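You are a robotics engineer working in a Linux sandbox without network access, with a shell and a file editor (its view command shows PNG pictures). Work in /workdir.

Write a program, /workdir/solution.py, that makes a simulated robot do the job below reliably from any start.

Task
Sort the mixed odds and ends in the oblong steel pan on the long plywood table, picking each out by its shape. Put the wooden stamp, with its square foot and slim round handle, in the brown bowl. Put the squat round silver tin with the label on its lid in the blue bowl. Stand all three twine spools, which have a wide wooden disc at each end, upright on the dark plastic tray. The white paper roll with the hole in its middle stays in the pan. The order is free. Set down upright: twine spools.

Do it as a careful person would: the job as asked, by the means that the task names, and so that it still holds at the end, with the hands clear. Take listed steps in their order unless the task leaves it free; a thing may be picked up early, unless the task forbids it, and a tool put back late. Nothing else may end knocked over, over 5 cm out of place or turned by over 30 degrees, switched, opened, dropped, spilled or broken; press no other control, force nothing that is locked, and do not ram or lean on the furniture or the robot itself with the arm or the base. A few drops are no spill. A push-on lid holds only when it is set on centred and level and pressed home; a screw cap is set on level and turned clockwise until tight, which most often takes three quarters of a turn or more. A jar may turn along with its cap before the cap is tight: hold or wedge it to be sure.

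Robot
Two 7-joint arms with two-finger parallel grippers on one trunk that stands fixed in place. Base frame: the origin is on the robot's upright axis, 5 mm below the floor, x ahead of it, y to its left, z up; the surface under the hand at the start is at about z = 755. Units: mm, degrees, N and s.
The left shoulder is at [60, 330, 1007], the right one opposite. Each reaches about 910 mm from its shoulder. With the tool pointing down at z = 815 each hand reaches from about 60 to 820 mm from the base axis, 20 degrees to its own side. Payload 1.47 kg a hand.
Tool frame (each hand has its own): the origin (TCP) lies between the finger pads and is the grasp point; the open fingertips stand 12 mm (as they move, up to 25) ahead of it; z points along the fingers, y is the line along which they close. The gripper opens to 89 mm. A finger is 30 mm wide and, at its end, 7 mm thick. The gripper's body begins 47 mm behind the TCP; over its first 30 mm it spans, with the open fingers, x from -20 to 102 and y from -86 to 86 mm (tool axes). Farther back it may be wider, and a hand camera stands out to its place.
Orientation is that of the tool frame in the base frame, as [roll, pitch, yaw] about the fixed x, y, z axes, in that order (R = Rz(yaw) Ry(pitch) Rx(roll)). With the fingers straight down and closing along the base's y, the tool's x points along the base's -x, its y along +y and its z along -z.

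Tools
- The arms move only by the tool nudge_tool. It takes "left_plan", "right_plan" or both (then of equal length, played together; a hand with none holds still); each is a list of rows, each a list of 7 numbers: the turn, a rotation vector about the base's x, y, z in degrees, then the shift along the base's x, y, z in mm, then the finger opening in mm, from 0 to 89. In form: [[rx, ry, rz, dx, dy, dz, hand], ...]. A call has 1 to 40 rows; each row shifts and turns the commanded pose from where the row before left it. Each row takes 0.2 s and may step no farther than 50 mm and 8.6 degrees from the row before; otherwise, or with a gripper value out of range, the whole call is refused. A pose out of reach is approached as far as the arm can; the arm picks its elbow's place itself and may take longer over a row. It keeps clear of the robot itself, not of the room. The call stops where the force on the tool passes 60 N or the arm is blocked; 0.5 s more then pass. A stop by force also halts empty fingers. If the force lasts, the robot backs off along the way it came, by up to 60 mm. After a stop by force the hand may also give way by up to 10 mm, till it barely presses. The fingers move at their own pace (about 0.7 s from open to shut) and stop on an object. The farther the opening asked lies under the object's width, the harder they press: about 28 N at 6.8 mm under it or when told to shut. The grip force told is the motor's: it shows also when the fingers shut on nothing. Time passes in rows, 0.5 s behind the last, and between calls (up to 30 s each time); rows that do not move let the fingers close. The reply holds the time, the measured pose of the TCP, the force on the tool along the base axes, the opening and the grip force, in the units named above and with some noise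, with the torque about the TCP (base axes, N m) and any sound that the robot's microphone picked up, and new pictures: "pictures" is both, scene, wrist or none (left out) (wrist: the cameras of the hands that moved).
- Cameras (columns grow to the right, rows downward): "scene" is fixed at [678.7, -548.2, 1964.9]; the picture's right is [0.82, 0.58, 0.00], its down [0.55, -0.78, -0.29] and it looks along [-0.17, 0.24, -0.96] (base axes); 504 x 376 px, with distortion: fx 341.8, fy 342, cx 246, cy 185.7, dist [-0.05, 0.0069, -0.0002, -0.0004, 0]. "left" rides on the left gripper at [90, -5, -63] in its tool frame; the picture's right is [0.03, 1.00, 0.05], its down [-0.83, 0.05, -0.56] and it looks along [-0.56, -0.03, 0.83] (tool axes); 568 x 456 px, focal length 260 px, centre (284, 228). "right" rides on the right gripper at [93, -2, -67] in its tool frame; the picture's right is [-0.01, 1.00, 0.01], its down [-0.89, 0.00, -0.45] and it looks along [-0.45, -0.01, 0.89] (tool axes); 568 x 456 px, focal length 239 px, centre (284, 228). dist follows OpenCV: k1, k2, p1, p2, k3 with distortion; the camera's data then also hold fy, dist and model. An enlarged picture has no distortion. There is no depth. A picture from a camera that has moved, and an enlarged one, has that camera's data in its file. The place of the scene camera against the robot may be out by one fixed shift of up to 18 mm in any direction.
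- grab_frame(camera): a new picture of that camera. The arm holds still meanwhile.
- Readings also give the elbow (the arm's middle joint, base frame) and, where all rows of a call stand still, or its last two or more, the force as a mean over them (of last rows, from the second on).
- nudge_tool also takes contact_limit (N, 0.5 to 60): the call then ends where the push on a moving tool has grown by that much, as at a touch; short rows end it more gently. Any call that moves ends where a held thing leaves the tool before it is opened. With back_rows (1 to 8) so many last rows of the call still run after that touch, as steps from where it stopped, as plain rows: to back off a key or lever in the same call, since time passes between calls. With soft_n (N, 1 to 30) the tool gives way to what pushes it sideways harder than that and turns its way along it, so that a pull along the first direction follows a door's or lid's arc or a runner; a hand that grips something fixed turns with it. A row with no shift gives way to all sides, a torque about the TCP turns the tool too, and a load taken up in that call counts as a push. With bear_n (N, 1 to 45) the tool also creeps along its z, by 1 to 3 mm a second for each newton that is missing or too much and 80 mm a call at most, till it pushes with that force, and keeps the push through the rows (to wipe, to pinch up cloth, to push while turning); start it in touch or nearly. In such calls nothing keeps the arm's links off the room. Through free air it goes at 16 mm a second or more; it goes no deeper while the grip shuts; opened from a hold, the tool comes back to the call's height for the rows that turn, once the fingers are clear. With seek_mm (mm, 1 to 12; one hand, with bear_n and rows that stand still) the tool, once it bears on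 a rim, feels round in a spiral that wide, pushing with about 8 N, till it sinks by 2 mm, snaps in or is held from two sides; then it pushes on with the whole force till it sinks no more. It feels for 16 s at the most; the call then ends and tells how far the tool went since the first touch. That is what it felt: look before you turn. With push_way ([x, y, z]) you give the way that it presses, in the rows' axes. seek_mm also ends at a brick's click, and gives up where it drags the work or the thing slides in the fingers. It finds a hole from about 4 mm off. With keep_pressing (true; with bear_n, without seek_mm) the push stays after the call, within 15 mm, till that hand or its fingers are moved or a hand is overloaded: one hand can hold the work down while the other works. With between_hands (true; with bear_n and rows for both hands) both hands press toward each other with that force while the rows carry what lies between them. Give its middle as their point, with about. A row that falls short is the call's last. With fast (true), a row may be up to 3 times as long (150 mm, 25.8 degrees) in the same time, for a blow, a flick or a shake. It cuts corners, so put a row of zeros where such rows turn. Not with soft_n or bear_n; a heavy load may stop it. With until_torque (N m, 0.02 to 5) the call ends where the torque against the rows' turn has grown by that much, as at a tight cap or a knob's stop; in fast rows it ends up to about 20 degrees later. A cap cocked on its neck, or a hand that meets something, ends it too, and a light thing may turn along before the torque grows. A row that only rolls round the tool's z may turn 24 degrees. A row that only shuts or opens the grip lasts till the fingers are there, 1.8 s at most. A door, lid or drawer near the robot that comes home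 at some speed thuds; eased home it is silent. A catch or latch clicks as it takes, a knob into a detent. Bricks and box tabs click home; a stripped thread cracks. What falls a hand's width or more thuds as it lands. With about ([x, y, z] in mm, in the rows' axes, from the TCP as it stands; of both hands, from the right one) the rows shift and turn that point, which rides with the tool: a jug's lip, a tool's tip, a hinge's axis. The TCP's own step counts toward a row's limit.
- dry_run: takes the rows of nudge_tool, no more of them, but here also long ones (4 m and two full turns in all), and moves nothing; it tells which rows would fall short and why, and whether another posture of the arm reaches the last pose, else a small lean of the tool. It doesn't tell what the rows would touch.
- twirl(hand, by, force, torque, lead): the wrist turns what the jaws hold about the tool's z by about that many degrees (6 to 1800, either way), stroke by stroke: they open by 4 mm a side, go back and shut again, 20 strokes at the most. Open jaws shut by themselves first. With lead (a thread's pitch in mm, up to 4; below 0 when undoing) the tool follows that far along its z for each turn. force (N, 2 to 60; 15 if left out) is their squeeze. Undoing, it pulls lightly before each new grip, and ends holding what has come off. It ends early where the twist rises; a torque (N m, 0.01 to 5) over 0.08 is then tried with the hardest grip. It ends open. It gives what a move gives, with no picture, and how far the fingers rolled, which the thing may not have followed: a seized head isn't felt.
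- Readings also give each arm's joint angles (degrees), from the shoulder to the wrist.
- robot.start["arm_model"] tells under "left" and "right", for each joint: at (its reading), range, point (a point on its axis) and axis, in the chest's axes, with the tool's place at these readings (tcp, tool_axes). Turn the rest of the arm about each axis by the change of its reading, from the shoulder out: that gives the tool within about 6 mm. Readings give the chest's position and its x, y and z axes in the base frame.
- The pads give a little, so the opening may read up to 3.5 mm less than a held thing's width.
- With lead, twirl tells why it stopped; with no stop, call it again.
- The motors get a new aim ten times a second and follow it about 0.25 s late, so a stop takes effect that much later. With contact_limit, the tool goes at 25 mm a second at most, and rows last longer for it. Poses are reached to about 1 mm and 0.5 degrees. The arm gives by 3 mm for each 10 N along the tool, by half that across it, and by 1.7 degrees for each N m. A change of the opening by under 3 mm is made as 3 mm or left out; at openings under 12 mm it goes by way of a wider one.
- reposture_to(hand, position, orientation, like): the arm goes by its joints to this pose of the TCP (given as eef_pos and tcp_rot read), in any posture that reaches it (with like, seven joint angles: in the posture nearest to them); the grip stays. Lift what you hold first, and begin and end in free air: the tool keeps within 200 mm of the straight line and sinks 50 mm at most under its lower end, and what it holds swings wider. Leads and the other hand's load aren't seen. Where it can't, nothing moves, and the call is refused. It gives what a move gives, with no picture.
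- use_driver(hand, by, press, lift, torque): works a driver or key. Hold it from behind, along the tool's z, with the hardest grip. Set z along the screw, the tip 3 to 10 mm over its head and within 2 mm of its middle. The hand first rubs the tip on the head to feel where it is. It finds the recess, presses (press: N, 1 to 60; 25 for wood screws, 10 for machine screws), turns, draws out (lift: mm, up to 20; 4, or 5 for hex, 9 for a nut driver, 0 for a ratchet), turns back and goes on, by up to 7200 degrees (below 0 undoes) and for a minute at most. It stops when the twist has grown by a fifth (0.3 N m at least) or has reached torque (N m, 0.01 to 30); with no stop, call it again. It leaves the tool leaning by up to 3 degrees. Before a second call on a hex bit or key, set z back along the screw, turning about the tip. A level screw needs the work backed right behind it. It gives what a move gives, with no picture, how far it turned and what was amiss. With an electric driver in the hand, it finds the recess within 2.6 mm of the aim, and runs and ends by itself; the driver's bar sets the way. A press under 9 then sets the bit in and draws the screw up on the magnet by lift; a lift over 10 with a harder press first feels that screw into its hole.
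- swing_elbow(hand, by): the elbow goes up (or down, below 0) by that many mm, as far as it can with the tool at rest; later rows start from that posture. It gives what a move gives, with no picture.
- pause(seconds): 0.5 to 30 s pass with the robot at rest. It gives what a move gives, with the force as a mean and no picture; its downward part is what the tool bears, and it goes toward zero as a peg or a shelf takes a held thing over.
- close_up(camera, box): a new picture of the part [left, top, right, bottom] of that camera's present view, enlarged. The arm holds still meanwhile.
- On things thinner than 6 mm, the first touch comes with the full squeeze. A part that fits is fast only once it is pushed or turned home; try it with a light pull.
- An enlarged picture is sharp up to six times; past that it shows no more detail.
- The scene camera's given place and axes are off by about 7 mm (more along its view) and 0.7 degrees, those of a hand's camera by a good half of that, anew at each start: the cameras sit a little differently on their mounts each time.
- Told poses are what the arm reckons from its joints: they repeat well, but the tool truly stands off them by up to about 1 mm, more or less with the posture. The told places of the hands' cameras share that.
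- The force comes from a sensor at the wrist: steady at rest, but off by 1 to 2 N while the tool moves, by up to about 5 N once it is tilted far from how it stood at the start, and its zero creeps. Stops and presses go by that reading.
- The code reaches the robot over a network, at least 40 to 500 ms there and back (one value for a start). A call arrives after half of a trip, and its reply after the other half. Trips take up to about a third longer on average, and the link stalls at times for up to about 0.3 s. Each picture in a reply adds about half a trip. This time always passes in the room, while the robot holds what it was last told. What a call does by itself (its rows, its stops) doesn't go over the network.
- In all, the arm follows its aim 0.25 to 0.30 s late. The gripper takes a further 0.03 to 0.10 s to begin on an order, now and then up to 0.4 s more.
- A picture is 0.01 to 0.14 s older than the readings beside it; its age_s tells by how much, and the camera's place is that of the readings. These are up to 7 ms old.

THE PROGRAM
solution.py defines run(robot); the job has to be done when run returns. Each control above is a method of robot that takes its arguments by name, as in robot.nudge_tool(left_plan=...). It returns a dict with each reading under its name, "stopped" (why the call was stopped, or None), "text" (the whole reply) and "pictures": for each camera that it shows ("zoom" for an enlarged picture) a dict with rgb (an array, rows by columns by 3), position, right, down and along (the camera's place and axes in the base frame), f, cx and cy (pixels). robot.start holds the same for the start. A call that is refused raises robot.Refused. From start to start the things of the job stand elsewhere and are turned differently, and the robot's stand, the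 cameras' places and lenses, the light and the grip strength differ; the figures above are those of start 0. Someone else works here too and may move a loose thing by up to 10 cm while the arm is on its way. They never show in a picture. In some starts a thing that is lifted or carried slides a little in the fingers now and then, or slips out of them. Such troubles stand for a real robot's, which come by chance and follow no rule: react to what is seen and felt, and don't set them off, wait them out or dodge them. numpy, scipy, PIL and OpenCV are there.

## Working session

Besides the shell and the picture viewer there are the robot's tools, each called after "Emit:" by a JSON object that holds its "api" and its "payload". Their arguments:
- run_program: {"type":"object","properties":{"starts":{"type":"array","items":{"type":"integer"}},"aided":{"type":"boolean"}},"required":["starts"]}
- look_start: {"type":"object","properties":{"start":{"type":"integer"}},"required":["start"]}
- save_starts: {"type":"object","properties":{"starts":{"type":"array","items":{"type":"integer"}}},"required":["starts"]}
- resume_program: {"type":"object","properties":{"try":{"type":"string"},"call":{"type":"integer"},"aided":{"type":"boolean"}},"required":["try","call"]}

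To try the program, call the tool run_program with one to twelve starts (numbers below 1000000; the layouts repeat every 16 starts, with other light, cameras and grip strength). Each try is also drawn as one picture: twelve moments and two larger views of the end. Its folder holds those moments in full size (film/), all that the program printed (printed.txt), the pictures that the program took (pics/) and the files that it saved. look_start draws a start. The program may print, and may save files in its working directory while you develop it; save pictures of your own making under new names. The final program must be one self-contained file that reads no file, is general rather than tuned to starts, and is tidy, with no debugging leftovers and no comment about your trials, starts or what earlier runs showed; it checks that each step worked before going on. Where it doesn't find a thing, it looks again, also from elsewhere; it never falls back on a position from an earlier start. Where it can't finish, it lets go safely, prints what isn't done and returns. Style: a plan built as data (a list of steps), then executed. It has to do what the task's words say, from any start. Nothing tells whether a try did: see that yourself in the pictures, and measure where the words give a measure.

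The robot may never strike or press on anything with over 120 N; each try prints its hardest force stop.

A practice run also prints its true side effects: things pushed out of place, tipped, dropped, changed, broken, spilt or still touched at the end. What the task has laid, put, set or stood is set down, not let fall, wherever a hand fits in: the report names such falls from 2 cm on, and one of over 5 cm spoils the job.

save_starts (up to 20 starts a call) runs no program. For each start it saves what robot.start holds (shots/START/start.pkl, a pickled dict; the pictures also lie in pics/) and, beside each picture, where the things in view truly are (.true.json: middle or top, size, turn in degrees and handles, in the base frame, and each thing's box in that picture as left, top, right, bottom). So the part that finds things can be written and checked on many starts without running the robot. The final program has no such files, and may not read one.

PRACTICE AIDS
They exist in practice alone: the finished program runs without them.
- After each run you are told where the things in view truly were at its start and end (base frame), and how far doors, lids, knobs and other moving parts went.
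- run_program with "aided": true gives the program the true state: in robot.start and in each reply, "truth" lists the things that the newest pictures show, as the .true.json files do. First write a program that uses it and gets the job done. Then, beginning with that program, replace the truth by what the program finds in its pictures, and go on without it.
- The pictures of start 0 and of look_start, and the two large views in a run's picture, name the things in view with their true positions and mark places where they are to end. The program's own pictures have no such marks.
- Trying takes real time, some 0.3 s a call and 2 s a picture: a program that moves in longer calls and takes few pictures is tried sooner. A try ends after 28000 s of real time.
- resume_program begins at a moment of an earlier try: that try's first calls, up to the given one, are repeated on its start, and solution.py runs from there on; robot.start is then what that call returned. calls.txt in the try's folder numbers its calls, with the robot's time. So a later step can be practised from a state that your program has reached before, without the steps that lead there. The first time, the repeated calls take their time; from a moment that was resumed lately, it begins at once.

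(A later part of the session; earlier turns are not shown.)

View /workdir/dev/ends022.png

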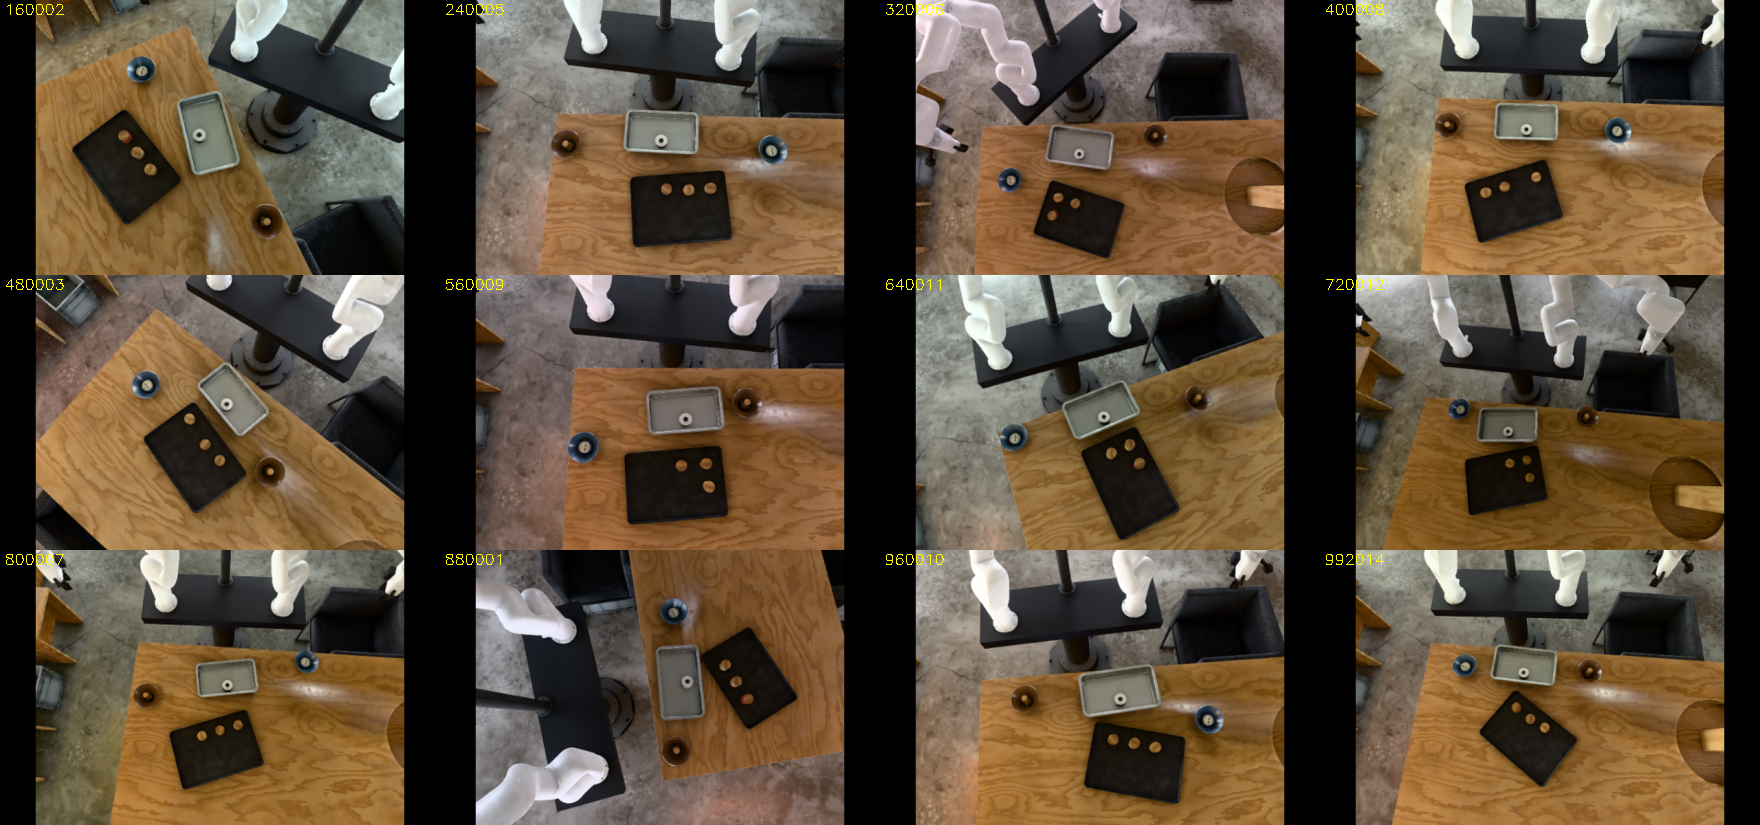

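View /workdir/dev/restarts022.png

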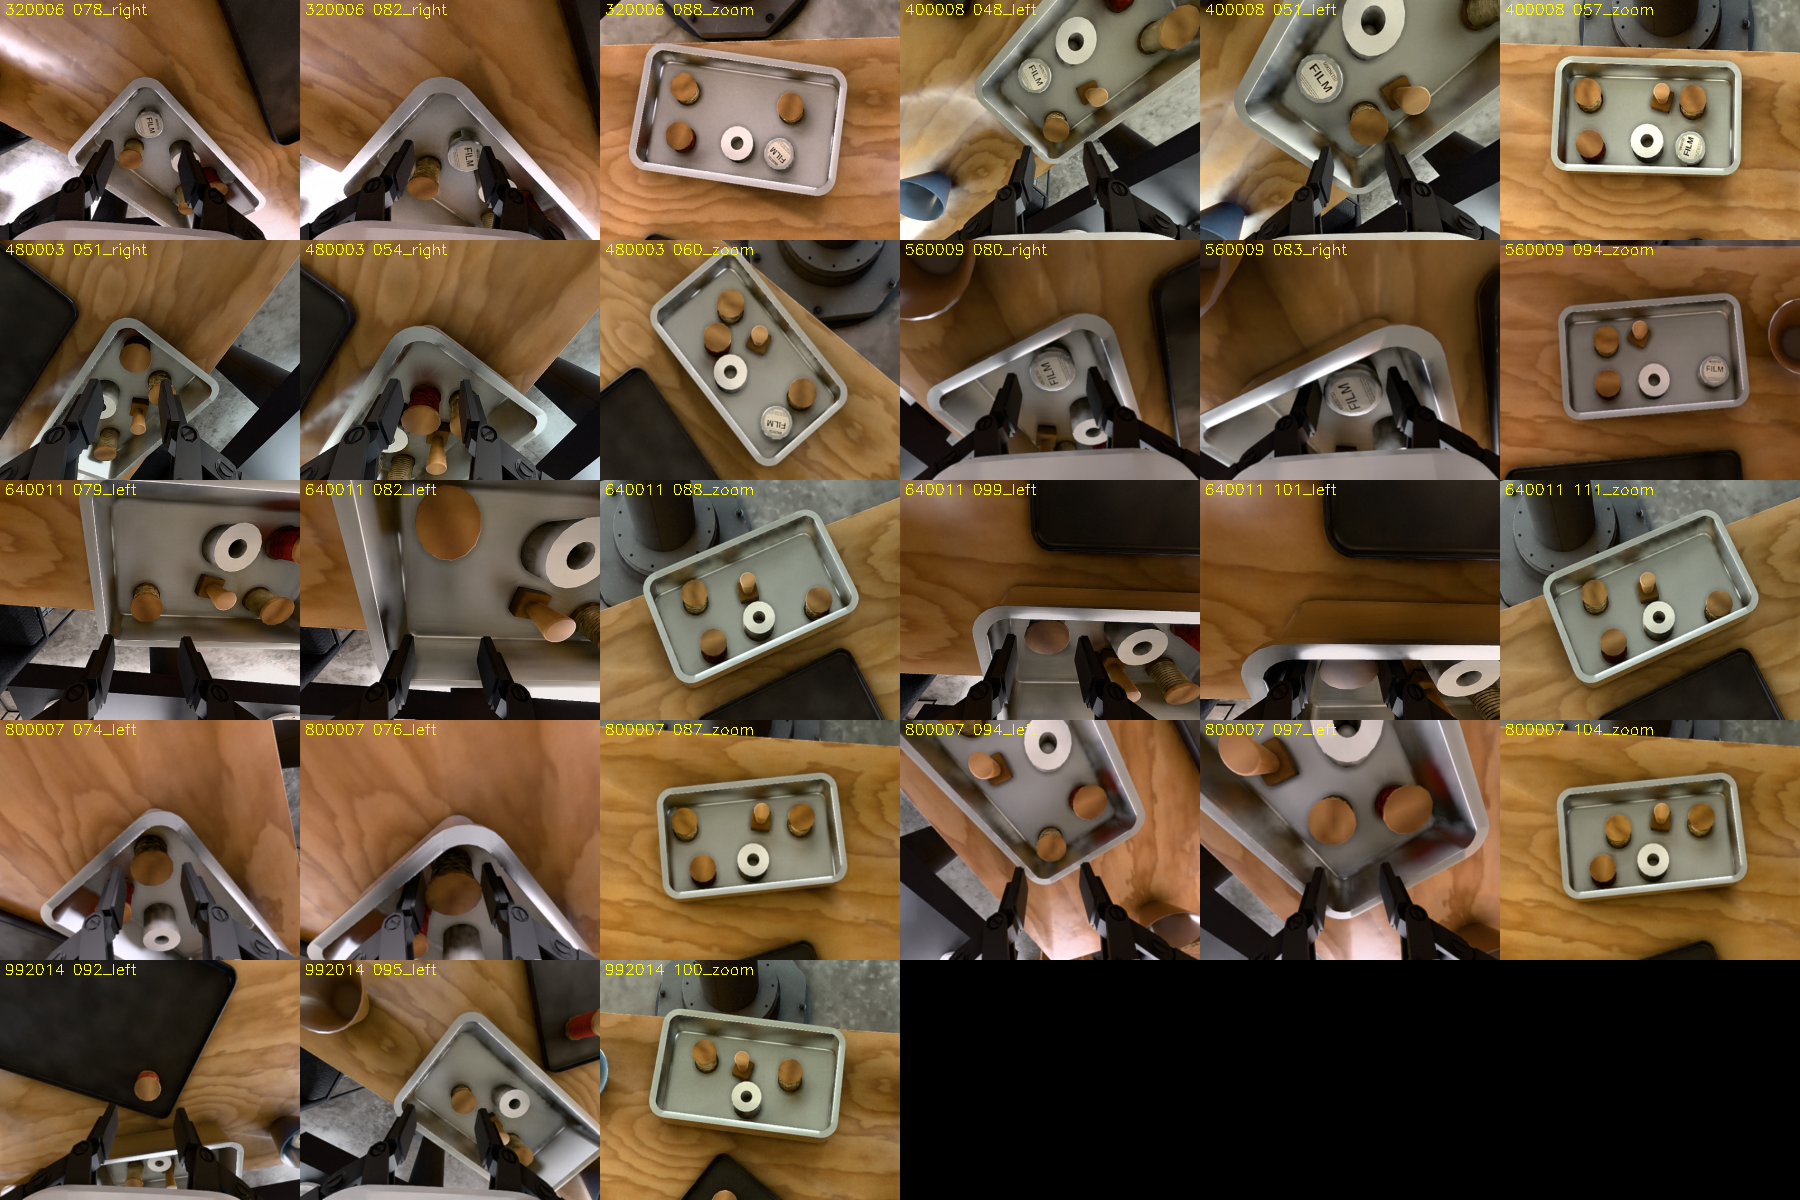

